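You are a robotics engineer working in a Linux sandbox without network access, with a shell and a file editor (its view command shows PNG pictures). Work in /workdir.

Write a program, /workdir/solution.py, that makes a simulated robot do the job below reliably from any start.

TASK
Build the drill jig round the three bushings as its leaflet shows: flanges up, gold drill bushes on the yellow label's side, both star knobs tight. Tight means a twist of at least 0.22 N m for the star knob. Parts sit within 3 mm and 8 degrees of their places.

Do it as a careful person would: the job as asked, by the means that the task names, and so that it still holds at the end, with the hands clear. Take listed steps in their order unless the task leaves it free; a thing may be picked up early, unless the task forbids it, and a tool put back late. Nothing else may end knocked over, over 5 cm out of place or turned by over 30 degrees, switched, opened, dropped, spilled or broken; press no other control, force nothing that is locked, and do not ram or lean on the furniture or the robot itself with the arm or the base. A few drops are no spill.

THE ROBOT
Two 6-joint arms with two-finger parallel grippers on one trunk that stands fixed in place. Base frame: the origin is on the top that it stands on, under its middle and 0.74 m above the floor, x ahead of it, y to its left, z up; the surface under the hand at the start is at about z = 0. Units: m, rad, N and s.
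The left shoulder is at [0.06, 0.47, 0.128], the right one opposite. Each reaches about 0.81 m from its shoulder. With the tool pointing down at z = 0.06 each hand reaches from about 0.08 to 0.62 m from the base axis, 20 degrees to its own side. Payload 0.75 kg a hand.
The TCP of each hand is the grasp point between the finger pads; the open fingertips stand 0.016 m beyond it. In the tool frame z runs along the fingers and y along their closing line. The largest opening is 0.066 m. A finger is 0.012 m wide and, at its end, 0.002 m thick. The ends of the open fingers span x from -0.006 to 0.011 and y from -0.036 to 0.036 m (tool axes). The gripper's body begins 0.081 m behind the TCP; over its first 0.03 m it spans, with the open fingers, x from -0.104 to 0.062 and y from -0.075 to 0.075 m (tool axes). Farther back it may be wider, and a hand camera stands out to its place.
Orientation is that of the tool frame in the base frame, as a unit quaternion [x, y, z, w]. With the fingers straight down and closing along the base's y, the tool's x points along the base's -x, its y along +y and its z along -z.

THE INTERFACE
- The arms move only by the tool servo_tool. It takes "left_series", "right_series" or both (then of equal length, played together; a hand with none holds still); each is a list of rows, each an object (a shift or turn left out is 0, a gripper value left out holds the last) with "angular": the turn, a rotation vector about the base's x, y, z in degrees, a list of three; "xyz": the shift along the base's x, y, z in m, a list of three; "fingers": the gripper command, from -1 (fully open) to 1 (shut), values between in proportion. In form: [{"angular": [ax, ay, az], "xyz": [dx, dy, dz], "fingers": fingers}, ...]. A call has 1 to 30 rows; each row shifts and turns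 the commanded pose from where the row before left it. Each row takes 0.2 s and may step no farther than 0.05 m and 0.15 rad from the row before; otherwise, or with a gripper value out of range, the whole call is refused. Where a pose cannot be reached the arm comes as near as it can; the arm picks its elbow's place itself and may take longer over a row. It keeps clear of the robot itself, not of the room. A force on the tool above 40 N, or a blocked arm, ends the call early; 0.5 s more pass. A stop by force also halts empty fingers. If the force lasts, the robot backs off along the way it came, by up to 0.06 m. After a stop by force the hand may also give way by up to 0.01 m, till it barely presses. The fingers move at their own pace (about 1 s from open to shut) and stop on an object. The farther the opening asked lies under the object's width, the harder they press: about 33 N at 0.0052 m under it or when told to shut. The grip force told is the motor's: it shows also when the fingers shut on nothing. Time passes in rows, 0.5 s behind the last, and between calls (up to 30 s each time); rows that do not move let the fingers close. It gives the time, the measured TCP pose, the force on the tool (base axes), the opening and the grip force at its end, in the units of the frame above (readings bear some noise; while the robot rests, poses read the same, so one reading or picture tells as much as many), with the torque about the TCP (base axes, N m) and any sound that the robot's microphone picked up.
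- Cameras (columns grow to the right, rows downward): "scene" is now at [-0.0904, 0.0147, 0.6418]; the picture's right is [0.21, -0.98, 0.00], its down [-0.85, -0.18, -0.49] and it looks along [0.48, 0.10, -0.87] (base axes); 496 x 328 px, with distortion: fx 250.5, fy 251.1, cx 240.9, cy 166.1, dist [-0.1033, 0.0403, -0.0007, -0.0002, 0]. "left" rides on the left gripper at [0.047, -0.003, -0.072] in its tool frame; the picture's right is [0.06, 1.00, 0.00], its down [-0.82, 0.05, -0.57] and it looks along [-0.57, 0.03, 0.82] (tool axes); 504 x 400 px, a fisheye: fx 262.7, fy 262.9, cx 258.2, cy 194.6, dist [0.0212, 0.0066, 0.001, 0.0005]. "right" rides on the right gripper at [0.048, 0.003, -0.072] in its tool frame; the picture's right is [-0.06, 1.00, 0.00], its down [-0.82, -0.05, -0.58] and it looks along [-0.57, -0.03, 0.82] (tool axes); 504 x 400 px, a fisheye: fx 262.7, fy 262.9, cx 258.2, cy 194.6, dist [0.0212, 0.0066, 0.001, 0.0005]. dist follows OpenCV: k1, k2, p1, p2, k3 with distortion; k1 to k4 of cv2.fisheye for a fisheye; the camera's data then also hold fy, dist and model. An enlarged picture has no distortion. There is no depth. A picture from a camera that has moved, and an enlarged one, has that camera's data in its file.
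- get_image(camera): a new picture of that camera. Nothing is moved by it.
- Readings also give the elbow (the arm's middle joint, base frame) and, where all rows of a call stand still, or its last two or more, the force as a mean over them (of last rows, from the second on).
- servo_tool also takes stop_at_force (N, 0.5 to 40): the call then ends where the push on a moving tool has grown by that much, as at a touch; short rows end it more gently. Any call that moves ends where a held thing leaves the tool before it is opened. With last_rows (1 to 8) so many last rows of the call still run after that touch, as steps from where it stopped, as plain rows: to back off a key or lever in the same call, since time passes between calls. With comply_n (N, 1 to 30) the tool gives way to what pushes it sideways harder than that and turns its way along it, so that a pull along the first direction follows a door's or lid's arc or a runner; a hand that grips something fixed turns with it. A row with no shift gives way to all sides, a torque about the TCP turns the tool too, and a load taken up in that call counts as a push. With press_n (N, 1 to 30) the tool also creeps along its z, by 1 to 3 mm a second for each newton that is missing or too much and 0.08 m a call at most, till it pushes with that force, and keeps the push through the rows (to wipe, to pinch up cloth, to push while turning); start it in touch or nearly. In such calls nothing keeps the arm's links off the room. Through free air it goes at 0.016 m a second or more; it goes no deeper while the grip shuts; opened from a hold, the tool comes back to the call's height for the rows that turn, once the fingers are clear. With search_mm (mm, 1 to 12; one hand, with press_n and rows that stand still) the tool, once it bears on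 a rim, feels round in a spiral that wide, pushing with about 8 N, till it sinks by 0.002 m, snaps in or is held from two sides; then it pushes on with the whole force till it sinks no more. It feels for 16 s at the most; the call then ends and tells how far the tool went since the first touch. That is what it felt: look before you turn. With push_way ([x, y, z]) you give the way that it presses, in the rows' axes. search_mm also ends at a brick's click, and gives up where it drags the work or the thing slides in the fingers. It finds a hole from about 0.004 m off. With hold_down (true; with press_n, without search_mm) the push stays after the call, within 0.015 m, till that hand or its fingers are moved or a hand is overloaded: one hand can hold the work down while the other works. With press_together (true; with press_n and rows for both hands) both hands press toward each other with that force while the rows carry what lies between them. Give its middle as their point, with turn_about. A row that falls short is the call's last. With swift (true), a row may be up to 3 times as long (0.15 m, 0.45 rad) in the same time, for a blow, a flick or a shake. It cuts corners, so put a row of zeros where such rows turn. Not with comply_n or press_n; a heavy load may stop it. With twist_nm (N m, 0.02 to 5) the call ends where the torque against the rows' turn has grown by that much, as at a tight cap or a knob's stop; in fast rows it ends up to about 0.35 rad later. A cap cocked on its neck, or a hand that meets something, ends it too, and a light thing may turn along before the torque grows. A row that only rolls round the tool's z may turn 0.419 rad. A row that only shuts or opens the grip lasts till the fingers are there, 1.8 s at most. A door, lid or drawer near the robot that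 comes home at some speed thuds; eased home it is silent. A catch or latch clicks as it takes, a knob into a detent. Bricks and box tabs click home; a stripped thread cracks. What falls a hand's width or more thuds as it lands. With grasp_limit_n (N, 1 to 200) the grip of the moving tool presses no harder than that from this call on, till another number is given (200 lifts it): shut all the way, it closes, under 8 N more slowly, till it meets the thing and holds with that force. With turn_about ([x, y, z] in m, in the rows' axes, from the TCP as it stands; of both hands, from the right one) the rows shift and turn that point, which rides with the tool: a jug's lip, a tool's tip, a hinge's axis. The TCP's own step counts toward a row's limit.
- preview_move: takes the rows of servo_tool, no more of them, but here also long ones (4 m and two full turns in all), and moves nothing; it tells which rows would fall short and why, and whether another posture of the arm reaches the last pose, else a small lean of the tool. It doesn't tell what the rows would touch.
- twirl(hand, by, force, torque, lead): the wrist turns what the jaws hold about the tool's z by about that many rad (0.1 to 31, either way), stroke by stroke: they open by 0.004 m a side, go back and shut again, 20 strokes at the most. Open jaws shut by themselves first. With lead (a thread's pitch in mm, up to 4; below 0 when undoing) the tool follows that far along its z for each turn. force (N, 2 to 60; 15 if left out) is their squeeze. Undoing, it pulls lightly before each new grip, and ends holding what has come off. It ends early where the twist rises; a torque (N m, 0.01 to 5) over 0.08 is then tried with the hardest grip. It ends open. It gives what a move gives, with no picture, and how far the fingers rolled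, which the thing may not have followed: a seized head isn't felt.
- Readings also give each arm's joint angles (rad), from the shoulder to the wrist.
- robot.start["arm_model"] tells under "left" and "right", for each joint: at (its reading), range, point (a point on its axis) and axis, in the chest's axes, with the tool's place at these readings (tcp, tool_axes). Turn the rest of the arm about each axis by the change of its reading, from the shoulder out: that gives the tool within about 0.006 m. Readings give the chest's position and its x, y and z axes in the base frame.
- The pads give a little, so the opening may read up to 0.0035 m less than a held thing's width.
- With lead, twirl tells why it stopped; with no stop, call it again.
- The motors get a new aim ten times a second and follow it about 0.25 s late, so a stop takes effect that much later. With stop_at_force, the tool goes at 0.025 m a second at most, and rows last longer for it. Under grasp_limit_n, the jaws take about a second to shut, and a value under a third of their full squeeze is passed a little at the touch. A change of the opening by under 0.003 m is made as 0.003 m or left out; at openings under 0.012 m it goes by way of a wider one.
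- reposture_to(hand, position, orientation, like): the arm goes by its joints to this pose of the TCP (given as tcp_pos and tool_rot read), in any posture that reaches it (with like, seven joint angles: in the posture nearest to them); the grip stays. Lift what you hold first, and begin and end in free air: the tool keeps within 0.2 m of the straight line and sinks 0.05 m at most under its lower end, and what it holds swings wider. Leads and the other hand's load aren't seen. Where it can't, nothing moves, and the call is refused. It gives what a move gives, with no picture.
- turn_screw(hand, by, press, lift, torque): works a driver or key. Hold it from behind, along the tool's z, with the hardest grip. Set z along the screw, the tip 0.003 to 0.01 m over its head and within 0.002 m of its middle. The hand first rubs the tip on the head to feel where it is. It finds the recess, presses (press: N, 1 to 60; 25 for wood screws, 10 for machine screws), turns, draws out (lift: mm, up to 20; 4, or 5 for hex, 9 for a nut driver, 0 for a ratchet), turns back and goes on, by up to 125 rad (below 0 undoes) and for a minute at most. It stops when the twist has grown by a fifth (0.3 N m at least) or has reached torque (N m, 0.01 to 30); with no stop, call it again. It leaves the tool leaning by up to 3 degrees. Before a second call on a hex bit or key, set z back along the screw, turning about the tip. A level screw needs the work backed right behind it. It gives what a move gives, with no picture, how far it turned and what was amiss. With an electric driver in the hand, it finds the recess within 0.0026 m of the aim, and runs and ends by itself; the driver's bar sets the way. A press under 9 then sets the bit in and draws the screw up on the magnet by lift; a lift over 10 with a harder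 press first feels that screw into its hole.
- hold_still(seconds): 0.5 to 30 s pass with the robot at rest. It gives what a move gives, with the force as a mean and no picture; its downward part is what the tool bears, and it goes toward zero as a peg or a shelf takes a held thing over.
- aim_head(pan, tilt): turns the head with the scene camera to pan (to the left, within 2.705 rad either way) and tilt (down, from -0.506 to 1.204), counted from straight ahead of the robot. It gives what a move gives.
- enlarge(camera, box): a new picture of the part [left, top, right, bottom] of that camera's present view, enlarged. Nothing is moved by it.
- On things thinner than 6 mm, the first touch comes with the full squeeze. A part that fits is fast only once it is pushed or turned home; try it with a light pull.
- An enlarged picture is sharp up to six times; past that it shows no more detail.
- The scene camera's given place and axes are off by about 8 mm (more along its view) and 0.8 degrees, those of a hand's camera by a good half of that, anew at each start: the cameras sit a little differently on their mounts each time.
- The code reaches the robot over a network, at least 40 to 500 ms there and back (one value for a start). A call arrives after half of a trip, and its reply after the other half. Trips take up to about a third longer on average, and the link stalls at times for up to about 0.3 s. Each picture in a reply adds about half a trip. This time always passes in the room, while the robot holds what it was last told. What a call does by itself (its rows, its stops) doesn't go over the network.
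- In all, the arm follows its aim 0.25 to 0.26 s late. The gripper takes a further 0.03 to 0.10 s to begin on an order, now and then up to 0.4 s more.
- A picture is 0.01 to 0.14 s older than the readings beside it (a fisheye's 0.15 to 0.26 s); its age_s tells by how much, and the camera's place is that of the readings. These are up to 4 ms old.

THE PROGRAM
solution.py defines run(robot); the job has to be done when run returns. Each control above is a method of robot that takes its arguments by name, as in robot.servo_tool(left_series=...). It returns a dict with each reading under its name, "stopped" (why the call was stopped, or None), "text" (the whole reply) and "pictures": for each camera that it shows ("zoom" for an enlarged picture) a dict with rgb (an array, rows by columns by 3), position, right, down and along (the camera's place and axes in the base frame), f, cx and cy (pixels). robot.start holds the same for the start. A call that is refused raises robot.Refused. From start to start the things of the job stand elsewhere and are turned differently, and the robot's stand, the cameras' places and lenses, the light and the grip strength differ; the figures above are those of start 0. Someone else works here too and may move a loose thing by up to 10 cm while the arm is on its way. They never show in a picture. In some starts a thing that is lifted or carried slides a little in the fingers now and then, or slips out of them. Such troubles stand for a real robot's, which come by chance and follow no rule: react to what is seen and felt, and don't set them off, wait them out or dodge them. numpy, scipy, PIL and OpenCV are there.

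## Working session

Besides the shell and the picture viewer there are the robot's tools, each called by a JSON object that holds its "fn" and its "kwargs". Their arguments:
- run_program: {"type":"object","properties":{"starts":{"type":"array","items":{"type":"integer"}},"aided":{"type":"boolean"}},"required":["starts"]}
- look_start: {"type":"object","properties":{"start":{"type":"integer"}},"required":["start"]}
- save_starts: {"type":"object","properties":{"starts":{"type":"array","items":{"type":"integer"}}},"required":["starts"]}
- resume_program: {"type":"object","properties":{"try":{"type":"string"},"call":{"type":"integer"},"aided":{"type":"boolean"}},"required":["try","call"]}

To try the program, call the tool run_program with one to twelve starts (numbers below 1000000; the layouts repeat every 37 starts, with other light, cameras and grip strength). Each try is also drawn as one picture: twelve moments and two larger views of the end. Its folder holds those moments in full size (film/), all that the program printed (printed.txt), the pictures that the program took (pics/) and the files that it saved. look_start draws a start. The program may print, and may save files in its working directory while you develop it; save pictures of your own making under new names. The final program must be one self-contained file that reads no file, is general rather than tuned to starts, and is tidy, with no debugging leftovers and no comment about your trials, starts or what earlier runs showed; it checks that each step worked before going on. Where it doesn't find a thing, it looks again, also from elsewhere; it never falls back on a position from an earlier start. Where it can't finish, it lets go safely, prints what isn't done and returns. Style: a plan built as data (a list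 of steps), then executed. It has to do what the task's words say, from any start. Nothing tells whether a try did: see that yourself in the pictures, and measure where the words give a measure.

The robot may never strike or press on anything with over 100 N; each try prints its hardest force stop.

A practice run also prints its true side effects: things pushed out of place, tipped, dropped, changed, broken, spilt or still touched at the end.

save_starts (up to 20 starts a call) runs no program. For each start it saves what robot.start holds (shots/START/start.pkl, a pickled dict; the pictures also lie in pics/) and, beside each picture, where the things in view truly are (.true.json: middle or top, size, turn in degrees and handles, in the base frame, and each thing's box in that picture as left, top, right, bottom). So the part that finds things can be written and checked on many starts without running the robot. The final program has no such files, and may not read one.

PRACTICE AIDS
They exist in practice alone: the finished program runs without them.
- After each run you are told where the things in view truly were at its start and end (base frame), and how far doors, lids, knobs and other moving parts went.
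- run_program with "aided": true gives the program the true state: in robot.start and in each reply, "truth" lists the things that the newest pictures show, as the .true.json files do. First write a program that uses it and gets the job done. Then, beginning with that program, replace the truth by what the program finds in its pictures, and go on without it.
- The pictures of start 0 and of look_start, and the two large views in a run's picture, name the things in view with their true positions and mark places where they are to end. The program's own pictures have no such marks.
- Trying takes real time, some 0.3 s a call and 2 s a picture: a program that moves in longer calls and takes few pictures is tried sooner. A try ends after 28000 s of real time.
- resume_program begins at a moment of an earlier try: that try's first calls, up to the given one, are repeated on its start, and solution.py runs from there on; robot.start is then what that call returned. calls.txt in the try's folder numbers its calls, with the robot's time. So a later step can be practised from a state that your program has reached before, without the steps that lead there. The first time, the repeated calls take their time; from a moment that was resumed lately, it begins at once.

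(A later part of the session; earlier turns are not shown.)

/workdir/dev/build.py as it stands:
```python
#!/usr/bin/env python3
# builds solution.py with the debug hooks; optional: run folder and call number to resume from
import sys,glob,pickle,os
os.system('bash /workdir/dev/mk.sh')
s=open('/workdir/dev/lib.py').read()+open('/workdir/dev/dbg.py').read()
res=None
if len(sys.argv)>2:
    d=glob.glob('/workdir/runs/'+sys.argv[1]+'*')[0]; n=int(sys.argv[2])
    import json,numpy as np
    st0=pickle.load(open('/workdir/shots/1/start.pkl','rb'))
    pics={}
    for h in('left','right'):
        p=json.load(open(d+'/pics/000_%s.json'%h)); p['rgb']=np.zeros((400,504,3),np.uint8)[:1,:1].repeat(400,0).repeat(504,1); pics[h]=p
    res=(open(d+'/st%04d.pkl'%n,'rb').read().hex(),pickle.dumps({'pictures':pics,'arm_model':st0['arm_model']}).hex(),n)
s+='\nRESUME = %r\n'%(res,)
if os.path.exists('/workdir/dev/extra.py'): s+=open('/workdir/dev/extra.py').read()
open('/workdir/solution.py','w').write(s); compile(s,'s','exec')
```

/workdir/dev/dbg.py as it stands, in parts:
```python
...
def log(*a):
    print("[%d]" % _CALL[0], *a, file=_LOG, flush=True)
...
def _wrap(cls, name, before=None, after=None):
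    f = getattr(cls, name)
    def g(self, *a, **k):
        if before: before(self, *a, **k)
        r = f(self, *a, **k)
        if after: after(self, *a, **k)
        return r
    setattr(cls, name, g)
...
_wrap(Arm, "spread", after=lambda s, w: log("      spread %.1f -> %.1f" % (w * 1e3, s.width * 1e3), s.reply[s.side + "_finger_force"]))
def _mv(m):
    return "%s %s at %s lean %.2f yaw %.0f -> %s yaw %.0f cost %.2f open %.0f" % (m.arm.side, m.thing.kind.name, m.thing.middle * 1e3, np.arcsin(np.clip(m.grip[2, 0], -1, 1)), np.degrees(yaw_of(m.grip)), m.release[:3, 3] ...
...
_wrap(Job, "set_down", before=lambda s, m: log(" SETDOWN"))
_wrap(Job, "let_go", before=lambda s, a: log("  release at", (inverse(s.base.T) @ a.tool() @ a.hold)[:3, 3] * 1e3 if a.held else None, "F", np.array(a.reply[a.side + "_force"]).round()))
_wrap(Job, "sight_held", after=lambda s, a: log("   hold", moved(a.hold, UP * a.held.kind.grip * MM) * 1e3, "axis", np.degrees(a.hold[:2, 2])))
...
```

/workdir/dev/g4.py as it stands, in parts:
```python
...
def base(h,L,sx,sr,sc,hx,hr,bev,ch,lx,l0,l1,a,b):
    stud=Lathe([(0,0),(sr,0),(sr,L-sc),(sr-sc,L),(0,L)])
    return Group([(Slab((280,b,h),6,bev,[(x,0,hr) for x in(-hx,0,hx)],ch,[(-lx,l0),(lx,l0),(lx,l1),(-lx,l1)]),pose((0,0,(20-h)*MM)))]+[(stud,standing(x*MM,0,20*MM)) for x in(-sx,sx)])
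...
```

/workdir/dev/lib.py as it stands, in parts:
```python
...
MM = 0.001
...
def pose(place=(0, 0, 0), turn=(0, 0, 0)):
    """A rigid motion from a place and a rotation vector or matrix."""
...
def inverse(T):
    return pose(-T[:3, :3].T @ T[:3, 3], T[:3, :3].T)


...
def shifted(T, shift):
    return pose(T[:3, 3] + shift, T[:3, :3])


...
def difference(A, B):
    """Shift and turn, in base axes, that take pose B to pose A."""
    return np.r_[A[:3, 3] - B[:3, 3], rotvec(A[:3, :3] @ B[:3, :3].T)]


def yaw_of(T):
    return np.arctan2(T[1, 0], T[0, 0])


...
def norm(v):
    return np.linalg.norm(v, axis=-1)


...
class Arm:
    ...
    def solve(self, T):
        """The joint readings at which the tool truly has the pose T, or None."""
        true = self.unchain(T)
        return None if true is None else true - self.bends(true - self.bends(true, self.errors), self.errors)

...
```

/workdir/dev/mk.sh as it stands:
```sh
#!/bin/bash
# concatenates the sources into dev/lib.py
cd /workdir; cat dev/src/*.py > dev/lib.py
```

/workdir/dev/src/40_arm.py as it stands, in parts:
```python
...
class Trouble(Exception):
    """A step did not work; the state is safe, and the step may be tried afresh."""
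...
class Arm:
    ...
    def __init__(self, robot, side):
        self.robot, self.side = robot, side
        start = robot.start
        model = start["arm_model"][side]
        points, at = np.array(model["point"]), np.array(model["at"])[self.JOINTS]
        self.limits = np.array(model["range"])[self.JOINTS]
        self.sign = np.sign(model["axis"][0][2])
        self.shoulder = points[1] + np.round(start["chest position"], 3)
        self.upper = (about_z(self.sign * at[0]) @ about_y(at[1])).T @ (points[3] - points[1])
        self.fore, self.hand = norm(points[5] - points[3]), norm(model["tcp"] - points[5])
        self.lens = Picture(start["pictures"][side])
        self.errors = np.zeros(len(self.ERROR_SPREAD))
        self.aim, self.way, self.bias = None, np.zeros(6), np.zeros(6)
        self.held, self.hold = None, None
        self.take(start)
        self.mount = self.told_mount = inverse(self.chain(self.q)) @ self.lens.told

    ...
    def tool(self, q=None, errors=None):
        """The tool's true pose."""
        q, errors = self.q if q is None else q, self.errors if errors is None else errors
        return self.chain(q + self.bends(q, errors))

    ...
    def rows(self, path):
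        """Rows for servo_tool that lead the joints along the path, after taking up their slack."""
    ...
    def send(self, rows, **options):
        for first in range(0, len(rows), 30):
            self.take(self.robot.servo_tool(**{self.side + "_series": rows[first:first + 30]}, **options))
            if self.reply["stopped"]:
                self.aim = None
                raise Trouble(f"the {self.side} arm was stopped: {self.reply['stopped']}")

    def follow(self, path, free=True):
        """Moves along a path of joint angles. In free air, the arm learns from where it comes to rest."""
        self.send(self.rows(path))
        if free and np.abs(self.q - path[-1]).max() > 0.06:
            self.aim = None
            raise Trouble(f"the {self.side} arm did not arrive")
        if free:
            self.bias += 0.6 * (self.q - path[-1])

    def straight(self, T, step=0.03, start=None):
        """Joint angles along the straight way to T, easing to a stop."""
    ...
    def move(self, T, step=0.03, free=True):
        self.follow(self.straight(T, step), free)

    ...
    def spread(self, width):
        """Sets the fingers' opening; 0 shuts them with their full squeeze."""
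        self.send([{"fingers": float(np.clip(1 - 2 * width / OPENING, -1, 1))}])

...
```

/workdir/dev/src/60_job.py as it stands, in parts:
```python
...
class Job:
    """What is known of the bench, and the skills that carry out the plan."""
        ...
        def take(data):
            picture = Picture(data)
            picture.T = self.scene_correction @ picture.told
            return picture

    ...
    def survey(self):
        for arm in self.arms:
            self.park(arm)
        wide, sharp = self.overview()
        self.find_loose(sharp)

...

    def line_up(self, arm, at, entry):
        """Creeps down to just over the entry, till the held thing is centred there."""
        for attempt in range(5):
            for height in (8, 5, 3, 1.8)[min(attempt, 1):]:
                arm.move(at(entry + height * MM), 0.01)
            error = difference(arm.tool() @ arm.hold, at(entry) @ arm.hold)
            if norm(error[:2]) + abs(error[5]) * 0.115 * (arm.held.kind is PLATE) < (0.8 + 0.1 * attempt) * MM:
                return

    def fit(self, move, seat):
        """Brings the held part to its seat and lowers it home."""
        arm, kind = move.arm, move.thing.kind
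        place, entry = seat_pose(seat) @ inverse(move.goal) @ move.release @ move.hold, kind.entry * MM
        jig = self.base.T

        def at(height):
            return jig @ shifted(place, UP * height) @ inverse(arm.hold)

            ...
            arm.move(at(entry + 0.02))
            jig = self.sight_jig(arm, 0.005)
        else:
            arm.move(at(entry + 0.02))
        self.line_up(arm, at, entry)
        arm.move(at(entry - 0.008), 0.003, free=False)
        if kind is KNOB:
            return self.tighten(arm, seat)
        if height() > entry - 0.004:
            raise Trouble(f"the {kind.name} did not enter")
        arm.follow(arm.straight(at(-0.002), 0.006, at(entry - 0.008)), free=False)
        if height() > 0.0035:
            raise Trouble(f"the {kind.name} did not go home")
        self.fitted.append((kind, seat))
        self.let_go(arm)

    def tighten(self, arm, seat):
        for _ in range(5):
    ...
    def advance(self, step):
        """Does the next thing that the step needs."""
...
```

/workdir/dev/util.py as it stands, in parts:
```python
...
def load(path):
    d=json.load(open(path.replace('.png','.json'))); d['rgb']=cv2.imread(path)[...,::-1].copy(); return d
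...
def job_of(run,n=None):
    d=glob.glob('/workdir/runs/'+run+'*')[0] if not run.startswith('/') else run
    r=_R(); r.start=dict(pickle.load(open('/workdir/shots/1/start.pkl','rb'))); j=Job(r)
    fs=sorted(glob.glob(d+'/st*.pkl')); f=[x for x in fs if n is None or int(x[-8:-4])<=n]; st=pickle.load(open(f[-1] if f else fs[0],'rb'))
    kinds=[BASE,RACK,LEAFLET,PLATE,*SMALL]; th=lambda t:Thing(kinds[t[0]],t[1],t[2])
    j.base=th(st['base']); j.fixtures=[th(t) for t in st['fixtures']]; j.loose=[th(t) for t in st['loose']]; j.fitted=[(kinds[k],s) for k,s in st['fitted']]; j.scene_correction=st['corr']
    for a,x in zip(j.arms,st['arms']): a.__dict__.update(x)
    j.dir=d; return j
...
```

{"fn": "resume_program", "kwargs": {"try": "015_start13", "call": 39}}

```text
start 13: the program ran to its end; ended at 117 s after 84 calls; force stops 0; side effects: none; picture: runs/017_start13/film.png
truly, at the start (base frame, m): jig base middle [0.335, 0.08, 0.045], turned -90.0 degrees; locating spigot middle [0.44, -0.199, 0.022], turned -12.0 degrees; undrilled bushing middle [0.482, 0.434, 0.013], turned -156.0 degrees; gold drill bush middle [0.157, 0.108, 0.011], turned -91.0 degrees; black drill bush middle [0.43, -0.013, 0.011], turned 179.0 degrees; locating spigot middle [0.191, -0.277, 0.022], turned 15.0 degrees; undrilled bushing middle [0.147, 0.311, 0.013], turned 72.0 degrees; gold drill bush middle [0.429, -0.265, 0.011], turned 81.0 degrees; black drill bush middle [0.299, -0.343, 0.011], turned -10.0 degrees; locating spigot middle [0.389, -0.092, 0.022], turned 36.0 degrees; undrilled bushing middle [0.547, 0.299, 0.013], turned -155.0 degrees; gold drill bush middle [0.176, -0.015, 0.011], turned -90.0 degrees; black drill bush middle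 [0.23, -0.089, 0.011], turned -149.0 degrees; bush plate middle [0.23, 0.157, 0.006], turned -85.0 degrees; spacer pillar middle [0.283, 0.463, 0.018], turned -35.0 degrees; slotted washer middle [0.137, 0.093, 0.005], turned -45.0 degrees
truly, at the end (base frame, m): jig base middle [0.335, 0.08, 0.045], turned -90.0 degrees; locating spigot middle [0.44, -0.199, 0.022], turned -12.0 degrees; undrilled bushing middle [0.482, 0.434, 0.013], turned -156.0 degrees; gold drill bush middle [0.157, 0.108, 0.011], turned -91.0 degrees; black drill bush middle [0.43, -0.013, 0.011], turned 179.0 degrees; locating spigot middle [0.191, -0.277, 0.022], turned 15.0 degrees; undrilled bushing middle [0.147, 0.311, 0.013], turned 72.0 degrees; gold drill bush middle [0.429, -0.265, 0.011], turned 81.0 degrees; black drill bush middle [0.299, -0.343, 0.011], turned -10.0 degrees; locating spigot middle [0.389, -0.092, 0.022], turned 36.0 degrees; undrilled bushing middle [0.547, 0.299, 0.013], turned -155.0 degrees; gold drill bush middle [0.176, -0.015, 0.011], turned -90.0 degrees; black drill bush middle [0.23, -0.089, 0.011], turned -149.0 degrees; bush plate middle [0.23, 0.157, 0.006], turned -85.0 degrees; spacer pillar middle [0.283, 0.463, 0.018], turned -35.0 degrees; slotted washer middle [0.137, 0.093, 0.005], turned -45.0 degrees
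EXC SystemExit()
fitted 0 real 68 s
```

```bash
cd /workdir/dev; cat > m2.py <<'E'
from util import *
np.set_printoptions(precision=1, suppress=True, linewidth=220, formatter={'float':lambda x:'%5.1f'%x})
d=sorted(glob.glob('/workdir/runs/*'))[-1]; j=job_of('015_start13',39); a=j.arms[0]
O=pickle.load(open(d+'/exp.pkl','rb'))
c=np.zeros(3)
for o in O:
    c+=o['d']; dd=difference(o['seen'],O[0]['seen']); dr=difference(o['tool'],O[0]['tool'])
    print(c,'read',dr[:3]*1e3,'seen',dd[:3]*1e3,'q',(o['q']-O[0]['q'])*1e3,'seen q',(a.solve(o['seen'])-a.solve(O[0]['seen']))*1e3,'%.2f'%o['sup'])
E
python3 m2.py
```

```text
[  0.0   0.0   0.0] read [  0.0   0.0   0.0] seen [  0.0   0.0   0.0] q [  0.0   0.0   0.0   0.0   0.0   0.0] seen q [  0.0   0.0   0.0   0.0   0.0   0.0] 0.78
[  0.0   0.0   0.0] read [  0.1   0.2  -0.1] seen [ -0.1   0.3  -0.5] q [  0.1   0.5   0.1  -0.2   1.1   1.5] seen q [ -0.6  -1.2   3.7   0.7  -3.5   0.0] 0.79
[  0.0   0.0  -1.0] read [ -0.0   0.3  -0.5] seen [ -0.3   0.4  -0.7] q [ -0.0   0.9   0.2  -0.4   1.3   1.4] seen q [  0.6  -2.4   6.3  -1.4  -5.7   1.9] 0.80
[  0.0   0.0  -2.0] read [  0.2   0.4  -1.7] seen [  0.5   0.6  -1.7] q [ -0.5   1.9   3.9  -0.6  -4.5  -1.1] seen q [ -3.7   3.3   0.5   4.6  -0.2  -5.4] 0.78
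[  0.0   0.0  -3.0] read [  0.4   0.5  -2.5] seen [  0.3   0.4  -2.3] q [ -1.1   2.4   5.3   0.4  -6.6  -1.4] seen q [ -1.3   2.2   4.7   0.6  -6.0  -1.6] 0.79
[  0.0   0.0  -4.0] read [  0.2   0.3  -3.4] seen [  0.4   0.3  -3.0] q [ -1.0   3.4   6.1  -0.5  -8.2  -1.2] seen q [ -2.0   4.5   3.4   1.8  -5.1  -2.8] 0.78
[  0.0   0.0  -5.0] read [  0.2   0.7  -4.4] seen [  0.4   0.7  -4.4] q [ -0.9   3.4   9.1  -0.5 -11.7  -1.1] seen q [ -3.0   2.6  11.0   3.2 -13.8  -4.0] 0.79
[  0.0   0.0  -6.0] read [  0.5   0.6  -5.5] seen [  0.2   0.8  -5.4] q [ -0.9   5.0  11.0  -0.5 -14.6  -1.0] seen q [ -2.4   3.1  14.0   2.3 -17.4  -2.8] 0.80
[  0.0   0.0  -7.0] read [  0.1   0.5  -6.8] seen [ -0.1   0.7  -6.6] q [ -0.8   5.7  14.1  -0.6 -18.8  -0.8] seen q [ -0.7   3.0  18.0  -0.3 -22.4  -0.1] 0.77
[  0.0   0.0  -8.0] read [  0.2   0.4  -8.6] seen [  0.2   0.8  -8.5] q [ -1.2   7.4  17.7   0.4 -24.2  -1.1] seen q [ -2.4   4.6  22.3   2.4 -29.2  -3.5] 0.79
[  0.0   1.0  -8.0] read [ -0.2   1.1  -9.7] seen [  0.2   1.0  -9.3] q [ -0.7   7.8  21.2  -0.4 -25.2  -0.7] seen q [ -4.3  10.8  15.4   5.9 -19.3  -6.2] 0.76
[  0.0   2.0  -8.0] read [ -0.2   1.3 -10.0] seen [ -0.4   1.3 -10.0] q [ -1.2   7.9  21.7  -0.1 -25.3  -0.9] seen q [ -1.5   6.5  24.6   1.0 -28.9  -1.1] 0.77
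[  0.0   3.0  -8.0] read [ -0.4   2.6 -11.0] seen [  0.0   2.1 -10.7] q [ -3.1   8.5  25.2   0.1 -25.9  -0.5] seen q [ -4.5   9.4  22.1   3.9 -23.6  -4.8] 0.79
[  0.0   4.0  -8.0] read [ -0.2   2.7 -11.4] seen [ -0.2   2.8 -11.7] q [ -3.1   8.7  26.5  -0.5 -27.9  -1.7] seen q [ -3.3   6.3  30.8   0.1 -32.5  -1.8] 0.79
[  0.0   5.0  -8.0] read [ -1.1   4.5 -14.2] seen [ -0.8   4.6 -14.2] q [ -4.4   8.2  35.4  -0.2 -31.1  -3.3] seen q [ -6.1   6.0  40.2   2.9 -36.9  -5.5] 0.79
[  0.0   6.0  -8.0] read [ -1.2   5.5 -15.0] seen [ -1.4   5.7 -15.9] q [ -5.1   9.4  38.6  -0.1 -31.5  -2.2] seen q [ -5.2   2.8  50.9   0.1 -45.7  -2.8] 0.81
[  0.0   7.0  -8.0] read [ -1.1   6.8 -16.5] seen [ -0.1   6.3 -15.5] q [ -7.7   8.7  42.6   0.1 -33.1  -4.4] seen q [-11.0  10.8  37.1   6.2 -28.4 -11.6] 0.78
[  0.0   8.0  -8.0] read [ -0.4   8.0 -17.2] seen [ -0.5   7.9 -17.4] q [-10.2   8.4  46.9   0.3 -34.7  -7.2] seen q [-11.3   7.5  48.9   3.3 -37.3  -9.9] 0.79
[  1.0   8.0  -8.0] read [ -0.6   8.3 -17.7] seen [ -0.3   8.7 -19.5] q [-10.4   8.6  48.7   1.2 -37.0  -7.3] seen q [-14.2   4.5  60.9   7.0 -52.1 -15.6] 0.78
[  2.0   8.0  -8.0] read [ -0.2   8.8 -17.8] seen [ -0.4   8.8 -18.3] q [-11.2   8.6  49.1   0.8 -37.0  -7.7] seen q [-11.8   5.6  55.0   1.3 -42.7  -9.0] 0.79
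[  3.0   8.0  -8.0] read [  0.4   9.2 -18.0] seen [  0.6   9.1 -18.0] q [-13.3   8.1  49.6   0.7 -36.6  -9.7] seen q [-16.2  10.3  46.8   6.6 -33.6 -16.3] 0.80
[  4.0   8.0  -8.0] read [  0.9   9.9 -17.5] seen [  1.1   9.8 -18.1] q [-15.3   7.7  50.1   1.0 -37.4 -11.7] seen q [-16.0   6.2  53.2   1.9 -41.1 -13.7] 0.80
[  5.0   8.0  -8.0] read [  2.1   9.6 -17.1] seen [  1.7   9.9 -18.0] q [-16.9   7.7  48.1   0.4 -37.0 -13.9] seen q [-17.9   5.7  54.0   3.4 -43.6 -17.0] 0.80
[  6.0   8.0  -8.0] read [  3.3  10.4 -17.0] seen [  2.9  10.3 -17.3] q [-20.4   7.2  47.1  -0.4 -36.6 -16.6] seen q [-20.7   6.9  49.5   3.8 -39.5 -19.9] 0.82
[  7.0   8.0  -8.0] read [  4.4  10.2 -16.0] seen [  3.6  10.4 -16.9] q [-21.2   7.7  44.4  -0.1 -36.7 -18.1] seen q [-21.9   8.1  46.0   3.5 -36.2 -21.1] 0.80
[  8.0   8.0  -8.0] read [  5.5   9.7 -15.2] seen [  4.7  10.1 -16.2] q [-22.9   8.0  40.6   0.1 -36.5 -19.5] seen q [-22.6   5.5  47.8   1.5 -43.0 -20.8] 0.80
[  8.0   8.0  -8.0] read [  5.7   9.6 -15.0] seen [  5.8   9.6 -15.3] q [-23.4   8.1  39.3   0.9 -36.4 -19.9] seen q [-24.4   7.1  42.2   2.8 -40.2 -22.9] 0.84
[  8.0   8.0  -8.0] read [  5.8   9.4 -14.9] seen [  5.8   9.5 -14.7] q [-23.6   8.2  38.9   0.8 -36.5 -20.0] seen q [-23.9   7.4  39.4   1.8 -36.7 -21.6] 0.80
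[  8.0   6.0  -8.0] read [  6.8   8.5 -12.9] seen [  6.5   8.9 -13.5] q [-23.4   8.4  32.6   0.7 -33.7 -20.0] seen q [-24.6  10.0  31.2   3.0 -30.0 -22.8] 0.80
[  8.0   4.0  -8.0] read [  6.8   6.9 -11.7] seen [  6.9   7.1 -11.8] q [-21.1  11.3  22.9   0.0 -27.5 -21.3] seen q [-22.2  10.2  25.1   1.2 -29.4 -21.9] 0.78
[  8.0   2.0  -8.0] read [  6.8   5.2 -11.7] seen [  6.8   5.4 -11.4] q [-19.2  15.6  16.0   0.8 -24.3 -19.1] seen q [-19.2  14.7  16.3   0.2 -24.2 -18.9] 0.79
[  8.0   0.0  -8.0] read [  6.4   4.6 -11.6] seen [  6.7   4.7 -11.0] q [-17.9  15.5  15.9   1.9 -25.3 -18.6] seen q [-19.9  19.2   8.0   4.4 -15.4 -21.0] 0.79
[  8.0  -2.0  -8.0] read [  7.0   1.6 -11.9] seen [  7.4   2.1 -12.1] q [-15.7  23.9   4.3   2.6 -24.6 -16.6] seen q [-17.3  24.0   4.0   3.7 -22.6 -18.7] 0.78
[  8.0  -4.0  -8.0] read [  7.6  -0.8 -11.8] seen [  7.8  -0.6 -11.6] q [-12.9  29.0  -4.9   2.0 -23.3 -13.1] seen q [-15.3  30.7  -8.6   5.9 -17.8 -18.2] 0.78
[  6.0  -4.0  -8.0] read [  6.2  -1.8 -11.8] seen [  6.9  -1.7 -11.5] q [ -9.2  29.6  -6.0   2.2 -22.4  -9.8] seen q [-12.4  32.6 -11.9   6.3 -15.0 -14.9] 0.77
[  4.0  -4.0  -8.0] read [  4.9  -3.2 -11.7] seen [  5.2  -2.8 -12.1] q [ -5.3  29.9  -6.0   2.1 -22.9  -5.9] seen q [ -7.1  28.9  -4.0   4.0 -24.7  -9.0] 0.80
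[  2.0  -4.0  -8.0] read [  3.1  -4.0 -12.3] seen [  3.9  -3.8 -12.3] q [ -1.7  30.2  -4.7   2.8 -22.3  -2.7] seen q [ -4.5  33.4 -10.4   6.5 -16.3  -8.7] 0.77
[  0.0  -4.0  -8.0] read [  0.4  -2.8 -15.0] seen [  1.5  -3.7 -14.3] q [  2.1  30.0   3.2   2.2 -23.2   1.4] seen q [  0.9  27.0   6.8   3.4 -32.1  -1.8] 0.80
[ -2.0  -4.0  -8.0] read [ -1.4  -3.0 -16.7] seen [ -0.9  -3.0 -16.6] q [  5.2  30.2   9.8   2.8 -26.1   4.5] seen q [  3.1  30.5   9.3   5.9 -25.9   0.5] 0.78
[ -4.0  -4.0  -8.0] read [ -3.7  -2.8 -18.5] seen [ -3.3  -2.8 -18.6] q [  9.2  29.9  17.8   1.9 -30.1   8.8] seen q [  8.0  28.9  19.0   3.7 -31.8   7.1] 0.77
```

```bash
cd /workdir/dev; rm extra.py; python3 - <<'E'
import re
p='src/40_arm.py'; s=open(p).read()
s=s.replace("""        self.aim, self.way, self.bias = None, np.zeros(6), np.zeros(6)
""","""        self.aim, self.way, self.bias, self.doubt = None, np.zeros(6), np.zeros(6), 3.0
""")
s=s.replace("""        self.send(self.rows(path))
        if free and np.abs(self.q - path[-1]).max() > 0.06:
            self.aim = None
            raise Trouble(f"the {self.side} arm did not arrive")
        if free:
            self.bias += 0.6 * (self.q - path[-1])
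""","""        self.doubt += 0.1 + 2 * norm(path[-1] - self.q)
        self.send(self.rows(path))
        if free and np.abs(self.q - path[-1]).max() > 0.08:
            self.aim = None
            raise Trouble(f"the {self.side} arm did not arrive")
        if free:
            self.doubt /= 1 + self.doubt
            self.bias += self.doubt * (self.q - path[-1])

    def press(self, force, **options):
        \"\"\"Presses straight down with the force.\"\"\"
        self.aim = None
        self.take(self.robot.servo_tool(**{self.side + "_series": [{}] * 4}, press_n=force, push_way=[0, 0, -1], **options))
""")
open(p,'w').write(s)
p='src/60_job.py'; s=open(p).read()
a=s.index("    def line_up("); b=s.index("    def fit(")
s=s[:a]+'''    def line_up(self, arm, at, entry):
        """Creeps down to just over the entry, till the held thing is centred there."""
        for height in (12, 7, 3, 9, 5, 2.5):
            arm.move(at(entry + height * MM), 0.01)
            error = difference(arm.tool() @ arm.hold, at(entry) @ arm.hold)
            if height < 4 and norm(error[:2]) < 1.5 * MM:
                return

'''+s[b:]
s=s.replace("""        if height() > entry - 0.004:
            raise Trouble(f"the {kind.name} did not enter")
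        arm.follow(arm.straight(at(-0.002), 0.006, at(entry - 0.008)), free=False)
""","""        if height() > entry - 0.004:
            arm.press(10, search_mm=5)
        if height() > entry - 0.004:
            raise Trouble(f"the {kind.name} did not enter")
        if height() > 0.002:
            arm.move(at(-0.003), 0.006, free=False)
        if height() > 0.002:
            arm.press(12)
""")
open(p,'w').write(s)
p='dbg.py'; s=open(p).read()
s=s.replace("def _mv(m):","""def _where(a):
    j = _J[-1]; T = inverse(j.base.T) @ a.tool() @ (a.hold if a.held else pose())
    return "at %s tilt %s yaw %.1f F %s" % (T[:3, 3] * 1e3, np.degrees(T[:2, 2]), np.degrees(yaw_of(T)), np.array(a.reply[a.side + "_force"]).round())
_wrap(Arm, "press", before=lambda s, f, **k: log("      PRESS from", _where(s)), after=lambda s, f, **k: log("      PRESS", f, k, _where(s)))
def _mv(m):""")
s=s.replace("""log("  release at", (inverse(s.base.T) @ a.tool() @ a.hold)[:3, 3] * 1e3 if a.held else None, "F", np.array(a.reply[a.side + "_force"]).round()))""","""log("  release", _where(a)))""")
open(p,'w').write(s)
E
cat > extra.py <<'E'
_lu = Job.line_up
def _lu2(self, arm, at, entry):
    _lu(self, arm, at, entry)
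    if len(self.fitted) in (4, 6):
        arm.move(shifted(at(entry + 0.002), [0.003, 0, 0])); arm.move(shifted(at(entry - 0.003), [0.003, 0, 0]), free=False)
        arm.press(10, search_mm=5)
        if len(self.fitted) == 6: pass
Job.line_up = _lu2
def _rec(self):
    for arm in self.arms:
        if arm.held: raise SystemExit
        arm.spread(0.05)
    self.survey()
def _co(self, step):
    for k in range(12):
        if all((step.kind, seat) in self.fitted for seat in step.seats): return
        try: self.advance(step)
        except Trouble as t: log("TROUBLE", t); _rec(self)
    raise SystemExit
Job.carry_out = _co
E
python3 build.py 015_start13 150
```

```text
(no output)
```

{"fn": "resume_program", "kwargs": {"try": "015_start13", "call": 150}}

```text
start 13: the program ran to its end; ended at 1100 s after 374 calls; force stops 0; side effects: none; picture: runs/018_start13/film.png
truly, at the start (base frame, m): jig base middle [0.335, 0.08, 0.045], turned -90.0 degrees; locating spigot middle [0.44, -0.199, 0.022], turned -12.0 degrees; undrilled bushing middle [0.482, 0.434, 0.013], turned -156.0 degrees; gold drill bush middle [0.157, 0.108, 0.011], turned -91.0 degrees; black drill bush middle [0.43, -0.013, 0.011], turned 179.0 degrees; locating spigot middle [0.191, -0.277, 0.022], turned 15.0 degrees; undrilled bushing middle [0.147, 0.311, 0.013], turned 72.0 degrees; gold drill bush middle [0.429, -0.265, 0.011], turned 81.0 degrees; black drill bush middle [0.299, -0.343, 0.011], turned -10.0 degrees; locating spigot middle [0.389, -0.092, 0.022], turned 36.0 degrees; undrilled bushing middle [0.547, 0.299, 0.013], turned -155.0 degrees; gold drill bush middle [0.176, -0.015, 0.011], turned -90.0 degrees; black drill bush middle [0.23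, -0.089, 0.011], turned -149.0 degrees; bush plate middle [0.23, 0.157, 0.006], turned -85.0 degrees; spacer pillar middle [0.283, 0.463, 0.018], turned -35.0 degrees; slotted washer middle [0.137, 0.093, 0.005], turned -45.0 degrees
truly, at the end (base frame, m): jig base middle [0.335, 0.08, 0.045], turned -90.0 degrees; locating spigot middle [0.335, 0.08, 0.032], turned 19.0 degrees; gold drill bush middle [0.317, 0.142, 0.072], turned -90.0 degrees; black drill bush middle [0.353, 0.143, 0.072], turned 135.0 degrees; locating spigot middle [0.335, 0.142, 0.032], turned 60.0 degrees; gold drill bush middle [0.317, 0.081, 0.072], turned 114.0 degrees; black drill bush middle [0.353, 0.081, 0.072], turned 142.0 degrees; locating spigot middle [0.335, 0.018, 0.032], turned 38.0 degrees; gold drill bush middle [0.317, 0.018, 0.072], turned -14.0 degrees; black drill bush middle [0.353, 0.018, 0.072], turned -129.0 degrees; bush plate middle [0.335, 0.08, 0.067], turned -90.0 degrees; spacer pillar middle [0.335, -0.035, 0.042], turned 40.0 degrees; slotted washer middle [0.336, -0.034, 0.077], turned -91.0 degrees; spacer pillar middle [0.335, 0.195, 0.042], turned 19.0 degrees; slotted washer middle [0.335, 0.195, 0.077], turned -89.0 degrees; star knob middle [0.335, -0.035, 0.1], turned -161.0 degrees
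fitted 19 real 1096 s
```

```bash
cd /workdir; d=$(ls -d runs/* | tail -1); grep -v "spread\|STATE" $d/log.txt | cut -c1-260 | grep -v "  move z" | head -120
```

```text
[150] PICK t=269 left bushing at [542.17 299.88  12.94] lean -0.00 yaw -150 -> [335.09  22.77  67.01] yaw -105 cost 0.40 open 60
[154]    see pick sup 0.75 n 408 d [ 0.66  1.17 -0.31] [ 0.17 -0.29  0.06]
[157] TROUBLE the fingers missed the bushing
[169] LOOSE 15 plate [228. 157.   6.] 0 0.00; washe [454. 322.   5.] 0 0.80; star  [424.  40.  13.] 0 0.73; star  [ 465. -104.   13.] 1 0.72; washe [135.  92.   5.] 0 0.73; pilla [279. 463.  18.] 0 0.77; gold  [175. -16.  10.] 0 0.81; gold  [155. 107.  10.] 0 
[169] PICK t=294 left bushing at [483.74 290.09  12.96] lean -0.00 yaw -135 -> [335.06  22.74  67.02] yaw -105 cost 0.38 open 60
[173]    see pick sup 0.75 n 394 d [ 0.39  0.98 -0.73] [ 0.24 -0.3   0.04]
[177]  FIT (62, 0, 34, 0)
[179]    see sight_jig sup 0.74 n 491 d [-0.88 -1.66 -0.21] [ 0.33 -0.08  0.3 ]
[180]    see sight_held sup 0.76 n 719 d [-0.25 -0.02  0.71] [ 0.81 -0.27 -0.  ]
[180]    hold [ 4.07  0.25 11.36] axis [ 0.66 -0.21]
[182]    see sight_jig sup 0.69 n 661 d [ 0.85 -0.03  0.19] [ 0.17  0.1  -0.21]
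[187]       PRESS from at [62.38  4.88 53.95] tilt [-0.19 -0.08] yaw 165.2 F [ 1.  0. 10.]
[188]       servo_tool stopped: stopped in row 4 (left hand): it sank and bears again, or is held from two sides; the commanded pose is now the measured one ['the left tool went since the first touch: [-0.0016, -0.0019, -0.0182]', 'stopped in row 4 (left hand)
[188]       PRESS 10 {'search_mm': 5} at [64.4   4.05 35.53] tilt [-0.65 -1.47] yaw 164.9 F [ 1. -1.  0.]
[191]   release at [63.5   4.1  35.69] tilt [-0.37 -0.71] yaw 165.2 F [ 6. -5. 10.]
[193] PICK t=352 left bushing at [144.04 310.52  13.  ] lean -0.00 yaw -150 -> [336.18  82.21  67.  ] yaw -134 cost 0.59 open 60
[197]    see pick sup 0.77 n 407 d [-0.21 -0.88 -3.41] [ 0.3  -0.28  0.06]
[201]  FIT (0, 0, 34, 0)
[203]    see sight_jig sup 0.66 n 366 d [0.41 0.47 0.29] [ 0.09 -0.   -0.35]
[204]    see sight_held sup 0.77 n 720 d [-0.05  0.34  0.86] [ 0.87 -0.59  0.01]
[204]    hold [ 3.84  0.21 11.11] axis [0.94 0.04]
[206]    see sight_jig sup 0.60 n 387 d [-0.7  -0.33  0.25] [ 0.1  -0.3   0.07]
[211]   release at [ 0.27  0.08 34.44] tilt [-0.04 -0.31] yaw 135.3 F [ 1.  0. 12.]
[213] PICK t=384 left pillar at [131.57 219.54  17.96] lean -0.00 yaw 135 -> [334.68 191.83  61.  ] yaw 120 cost 0.55 open 38
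[217]    see pick sup 0.94 n 511 d [ 0.69  0.01 -2.61] [ 0.47 -1.04  0.05]
[222]  FIT (-115, 0, 24, 0)
[224]    see sight_jig sup 0.64 n 181 d [2.03 0.79 0.19] [ 0.11 -0.34  0.4 ]
[225]    see sight_held sup 0.75 n 765 d [ 0.93 -0.3   0.31] [ 0.05 -0.98  0.02]
[225]    hold [ 3.79  0.28 11.25] axis [ 0.62 -0.76]
[227]    see sight_jig sup 0.59 n 161 d [-1.39 -0.11 -0.48] [-0.01 -0.1   0.18]
[232]       PRESS from at [-113.89    1.75   89.67] tilt [-0.28  0.09] yaw 29.8 F [-1. -2.  8.]
[233]       servo_tool stopped: stopped in row 4 (left hand): it sank and bears again, or is held from two sides; the commanded pose is now the measured one ['the left tool went since the first touch: [-0.0004, 0.0, -0.0461]', 'stopped in row 4 (left hand): it
[233]       PRESS 10 {'search_mm': 5} at [-114.13    1.17   24.9 ] tilt [-0.19 -0.2 ] yaw 30.4 F [ 1. -2.  6.]
[236]   release at [-114.22    1.36   24.82] tilt [-0.32 -0.28] yaw 30.1 F [-3. -0. 12.]
[238] PICK t=433 left pillar at [279.22 463.09  18.  ] lean 0.25 yaw -165 -> [335.62 -28.11  59.78] yaw -89 cost 0.70 open 38
[242]    see pick sup 0.85 n 365 d [-0.42 -0.49 -0.59] [ 0.06 -0.05 -0.  ]
[247]  FIT (115, 0, 24, 0)
[250]    see sight_jig sup 0.72 n 674 d [-0.65 -0.28  0.69] [ 0.33  0.03 -0.55]
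[251]    see sight_held sup 0.73 n 891 d [-0.46  0.8   1.85] [0.86 0.44 0.27]
[251]    hold [ 2.92  0.27 10.84] axis [15.11 -0.22]
[253]    see sight_jig sup 0.73 n 740 d [-0.07 -0.12  1.08] [ 0.31  0.06 -0.15]
[258]   release at [115.77   0.68  24.52] tilt [0.35 0.22] yaw -179.9 F [2. 1. 7.]
[260] PICK t=468 left plate at [227.52 156.63   6.  ] lean -0.00 yaw 95 -> [333.36  76.65  79.5 ] yaw 90 cost 0.61 open 66
[265]    see pick sup 0.87 n 188 d [ 0.9   1.   -3.71] [-0.1  -0.04  0.04]
[269]  FIT (0, 0, 60, 0)
[271]    see sight_jig sup 0.64 n 390 d [0.32 1.06 1.1 ] [ 0.   -0.17  0.29]
[272]    see sight_held sup 0.71 n 282 d [ 0.01 -0.75  2.2 ] [ 0.   -0.38  0.25]
[272]    hold [ 2.86 -0.06  9.87] axis [ 0.12 -0.72]
[278]   release at [ 0.02  0.32 61.71] tilt [-0.16 -0.2 ] yaw -179.7 F [-1.  1.  8.]
[280] PICK t=503 left washer at [453.73 321.76   4.56] lean -0.00 yaw 84 -> [335.38 193.7   90.99] yaw 135 cost 0.29 open 50
[284]    see pick sup 0.79 n 456 d [ 1.9   2.14 -1.32] [ 0.08 -0.39 -1.55]
[289]  FIT (-115, 0, 72, -90)
[291]    see sight_jig sup 0.72 n 226 d [-1.68 -1.06  0.96] [ 0.07  0.1  -0.37]
[292]    see sight_held sup 0.61 n 443 d [ 0.47 -0.18 -0.08] [ 0.31 -0.1   0.01]
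[292]    hold [ 3.02  0.17 13.05] axis [-0.13 -0.14]
[294]    see sight_jig sup 0.73 n 225 d [0.37 0.14 0.43] [0.06 0.16 0.03]
[299]   release at [-114.96    0.38   73.38] tilt [-0.16 -0.  ] yaw -89.7 F [-0. -2. 11.]
[301] PICK t=533 right washer at [134.64  91.75   4.53] lean -0.25 yaw -113 -> [332.86 -34.54  91.49] yaw -158 cost 0.87 open 50
[306]    see pick sup 0.68 n 312 d [ 0.42  0.28 -1.81] [-0.04 -0.11  1.06]
[310]  FIT (115, 0, 72, -90)
[312]    see sight_jig sup 0.78 n 511 d [ 2.19 -1.68  1.22] [0.08 0.48 0.33]
[313]    see sight_held sup 0.59 n 518 d [-2.47 -0.86  0.66] [-0.04 -0.12  0.2 ]
[313]    hold [ 4.75  0.17 10.4 ] axis [-14.16  -0.03]
[315]    see sight_jig sup 0.69 n 500 d [ 0.12  0.4  -0.01] [-0.11 -0.33 -0.02]
[320]   release at [113.44  -0.22  73.85] tilt [ 0.26 -0.56] yaw -89.9 F [-2.  0. 16.]
[322] PICK t=536 right star knob at [ 464.71 -104.27   13.13] lean -0.00 yaw -139 -> [335.5  -35.95 109.  ] yaw -90 cost 0.29 open 52
[326]    see pick sup 0.79 n 330 d [ 0.35 -0.28 -0.52] [0.04 0.28 0.71]
[330]  FIT (115, 0, 81, 0)
[332]    see sight_jig sup 0.75 n 546 d [-2.54  0.86  1.07] [-0.21  0.03  0.46]
[333]    see sight_held sup 0.67 n 531 d [-0.33 -0.05  1.08] [-0.35  0.61  0.04]
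[333]    hold [0.17 0.12 6.06] axis [ 0.17 -0.07]
[335]    see sight_jig sup 0.74 n 594 d [1.99 0.09 1.44] [-0.15  0.06 -0.32]
[340]       twirl stopped: None ['fingers rolled: 4.014', 'strokes: 5']
[341]       twirl stopped: the grip shut on nothing ['fingers rolled: 3.508', 'strokes: 3', 'stopped: the grip shut on nothing']
[341]   release at [113.    -3.74 104.7 ] tilt [-1.63 -0.13] yaw -28.9 F [-4. -5. -2.]
[344] PICK t=536 left star knob at [424.12  40.13  13.13] lean -0.25 yaw 69 -> [460.49 141.68  27.78] yaw 75 cost 0.89 open 52
[350]    see pick sup 0.82 n 421 d [2.84 3.43 0.02] [ 0.03 -0.07  0.7 ]
[356]  SETDOWN
[358]    see sight_held sup 0.77 n 539 d [ 0.25  0.35 -2.57] [0.1  0.18 0.06]
[358]    hold [0.38 0.23 8.11] axis [-14.39  -0.18]
[361]   release at [-58.18 126.9    2.8 ] tilt [-0.41 -0.22] yaw 104.6 F [1. 1. 9.]
[363] PICK t=777 left star knob at [460.48 139.29  13.  ] lean -0.00 yaw 75 -> [333.07 194.95 109.  ] yaw 91 cost 0.12 open 52
[367]    see pick sup 0.75 n 383 d [-0.26 -0.42  1.04] [ 0.03 -0.14  0.07]
[373]  FIT (-115, 0, 81, 0)
[375]    see sight_jig sup 0.65 n 608 d [-1.29  1.51  0.96] [-0.04 -0.08  0.05]
[376]    see sight_held sup 0.70 n 455 d [ 0.38  0.31 -1.4 ] [ 0.51 -0.29 -0.22]
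[376]    hold [ 0.47  0.26 11.45] axis [-0.8   0.18]
[378]    see sight_jig sup 0.69 n 710 d [ 0.79 -0.27  0.66] [-0.03  0.02  0.02]
[383]       twirl stopped: the grip shut on nothing ['fingers rolled: 5.061', 'strokes: 3', 'stopped: the grip shut on nothing']
[383]   release at [-112.97    0.11   99.53] tilt [-1.06  1.  ] yaw -168.3 F [-1.  1. -1.]
[386] PICK t=854 left gold drill bush at [155.25 107.43  10.49] lean -0.00 yaw 105 -> [315.91 139.64  90.5 ] yaw 106 cost 0.29 open 31
[390]    see pick sup 0.65 n 235 d [ 1.39  0.32 -3.88] [-0.31 -0.75 -0.03]
[395]  FIT (-62, -18, 61, 0)
[397]    see sight_jig sup 0.53 n 414 d [1.48 1.35 0.67] [ 0.14 -0.   -0.05]
[398]    see sight_held sup 0.51 n 348 d [ 0.51 -0.81  2.11] [-0.33 -0.05 -0.  ]
[398]    hold [ 2.37  0.28 10.75] axis [ 0.21 -0.15]
[400]    see sight_jig sup 0.53 n 461 d [-1.44 -0.83  0.84] [ 0.14  0.08 -0.08]
[405]   release at [-61.05 -17.77  62.07] tilt [0.11 0.12] yaw 14.9 F [ 1. -2. 15.]
[407] PICK t=894 left gold drill bush at [174.69 -16.21  10.49] lean -0.00 yaw 180 -> [317.05  22.95  90.5 ] yaw -105 cost 0.36 open 31
[411]    see pick sup 0.69 n 256 d [ 0.92  0.61 -4.17] [ 0.25 -0.66  0.07]
[416]  FIT (62, -18, 61, 0)
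[418]    see sight_jig sup 0.57 n 388 d [ 1.09 -1.3   0.18] [ 0.3  -0.32  0.25]
[419]    see sight_held sup 0.51 n 341 d [-0.37  0.23  0.05] [0.76 0.27 0.02]
[419]    hold [ 4.15  0.28 11.85] axis [ 0.9  -0.45]
[421]    see sight_jig sup 0.56 n 468 d [-0.51 -0.59  0.37] [ 0.35 -0.09 -0.22]
[425]   release at [ 62.78 -18.88  62.44] tilt [ 0.28 -0.02] yaw 164.8 F [ 1. -0.  2.]
[427] PICK t=931 right gold drill bush at [ 429.83 -265.65   10.54] lean -0.25 yaw -150 -> [316.45  80.04  90.99] yaw -119 cost 1.35 open 31
[432]    see pick sup 0.70 n 260 d [-0.42  1.1  -1.95] [ 0.16 -0.17 -0.01]
[439]  FIT (0, -18, 61, 0)
[441]    see sight_jig sup 0.65 n 298 d [-1.12  0.36  1.26] [-0.08 -0.39  0.14]
[442]    see sight_held sup 0.50 n 390 d [-0.04  0.12  0.06] [ 0.17 -0.24  0.07]
[442]    hold [ 2.76  0.13 11.52] axis [-13.85   0.19]
[444]    see sight_jig sup 0.66 n 513 d [ 1.35 -0.63  0.7 ] [ 0.02 -0.42 -0.04]
[449]   release at [ -0.2  -18.02  62.77] tilt [ 0.25 -0.35] yaw 150.0 F [ 3.  4. 14.]
[451] PICK t=939 right black drill bush at [229.57 -90.22  10.52] lean -0.25 yaw -105 -> [353.09  18.16  90.99] yaw -89 cost 0.74 open 31
[455]    see pick sup 0.72 n 295 d [ 0.3   0.32 -2.6 ] [-0.19  0.01  0.03]
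[460]  FIT (62, 18, 61, 0)
[462]    see sight_jig sup 0.62 n 467 d [-0.23  0.08  1.46] [-0.26 -0.06  0.07]
[463]    see sight_held sup 0.53 n 430 d [-0.18 -0.14  2.81] [ 0.58  0.19 -0.11]
[463]    hold [2.61 0.11 8.74] axis [-13.71  -0.3 ]
```

```bash
cd /workdir; d=$(ls -d runs/* | tail -1); grep -E "^\[(33[3-9]|34[0-4]|37[6-9]|38[0-6]|188|233)\]" $d/log.txt | cut -c1-420; sed -n '338,343p;381,385p' $d/calls.txt; cat $d/printed.txt | tail -5; ls $d/film
```

```text
[188]       servo_tool stopped: stopped in row 4 (left hand): it sank and bears again, or is held from two sides; the commanded pose is now the measured one ['the left tool went since the first touch: [-0.0016, -0.0019, -0.0182]', 'stopped in row 4 (left hand): it sank and bears again, or is held from two sides; the commanded pose is now the measured one']
[188]       PRESS 10 {'search_mm': 5} at [64.4   4.05 35.53] tilt [-0.65 -1.47] yaw 164.9 F [ 1. -1.  0.]
[233]       servo_tool stopped: stopped in row 4 (left hand): it sank and bears again, or is held from two sides; the commanded pose is now the measured one ['the left tool went since the first touch: [-0.0004, 0.0, -0.0461]', 'stopped in row 4 (left hand): it sank and bears again, or is held from two sides; the commanded pose is now the measured one']
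[233]       PRESS 10 {'search_mm': 5} at [-114.13    1.17   24.9 ] tilt [-0.19 -0.2 ] yaw 30.4 F [ 1. -2.  6.]
[333]    see sight_held sup 0.67 n 531 d [-0.33 -0.05  1.08] [-0.35  0.61  0.04]
[333]    hold [0.17 0.12 6.06] axis [ 0.17 -0.07]
[334]       move z 138.5 err [0.15 0.44 1.49] [0.16 0.06 0.13] F [ 7. 10.  2.]
[335]    see sight_jig sup 0.74 n 594 d [1.99 0.09 1.44] [-0.15  0.06 -0.32]
[336]       move z 130.8 err [0.4  0.05 0.73] [ 0.18 -0.32  0.25] F [ 6. 10.  0.]
[337]       move z 125.8 err [-0.02 -0.73 -0.38] [ 0.15 -0.11  0.01] F [1. 2. 3.]
[338]       move z 121.8 err [ 0.01  0.07 -0.81] [ 0.25 -0.02 -0.12] F [3. 1. 2.]
[339]       move z 110.8 err [ 0.09 -1.91  8.36] [-0.11 -0.16 -0.16] F [ 0. -2. 18.]
[340]       twirl stopped: None ['fingers rolled: 4.014', 'strokes: 5']
[341]       twirl stopped: the grip shut on nothing ['fingers rolled: 3.508', 'strokes: 3', 'stopped: the grip shut on nothing']
[341]   release at [113.    -3.74 104.7 ] tilt [-1.63 -0.13] yaw -28.9 F [-4. -5. -2.]
[342]       spread 11.0 -> 10.9 0.0
[344]       move z 161.9 err [ 0.26 -0.24 -1.76] [-0.35  0.12  0.18] F [-6. -9. -3.]
[344] STATE
[344] PICK t=536 left star knob at [424.12  40.13  13.13] lean -0.25 yaw 69 -> [460.49 141.68  27.78] yaw 75 cost 0.89 open 52
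[376]    see sight_held sup 0.70 n 455 d [ 0.38  0.31 -1.4 ] [ 0.51 -0.29 -0.22]
[376]    hold [ 0.47  0.26 11.45] axis [-0.8   0.18]
[377]       move z 143.3 err [-0.42 -0.5  -1.5 ] [0.16 0.33 0.19] F [ 0. -0.  2.]
[378]    see sight_jig sup 0.69 n 710 d [ 0.79 -0.27  0.66] [-0.03  0.02  0.02]
[379]       move z 135.1 err [ 0.24  0.28 -0.79] [0.38 0.01 0.14] F [ 0. -2.  2.]
[380]       move z 130.1 err [-0.11 -0.48 -0.2 ] [0.17 0.16 0.21] F [0. 0. 2.]
[381]       move z 126.1 err [-0.38 -1.1  -0.13] [-0.    0.25 -0.19] F [ 1. -0.  2.]
[382]       move z 115.1 err [0.33 0.05 9.09] [-0.61 -0.44 -0.01] F [-3.  4. 22.]
[383]       twirl stopped: the grip shut on nothing ['fingers rolled: 5.061', 'strokes: 3', 'stopped: the grip shut on nothing']
[383]   release at [-112.97    0.11   99.53] tilt [-1.06  1.  ] yaw -168.3 F [-1.  1. -1.]
[384]       spread 11.0 -> 10.9 0.1
[386]       move z 161.9 err [-0.27  1.18  0.44] [-0.21 -0.21 -0.17] F [-0. -1. -3.]
[386] STATE
[386] PICK t=854 left gold drill bush at [155.25 107.43  10.49] lean -0.00 yaw 105 -> [315.91 139.64  90.5 ] yaw 106 cost 0.29 open 31
338 588.0 s servo_tool
339 589.5 s servo_tool
340 656.2 s twirl
341 739.2 s twirl
342 740.2 s servo_tool
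343 740.9 s reposture_to
381 800.0 s servo_tool
382 801.6 s servo_tool
383 850.5 s twirl
384 851.4 s servo_tool
385 852.2 s reposture_to
fitted 19 real 1096 s
00_68s.png
01_115s.png
02_149s.png
03_175s.png
04_216s.png
05_274s.png
06_333s.png
07_422s.png
08_522s.png
09_656s.png
10_901s.png
11_1100s.png
```

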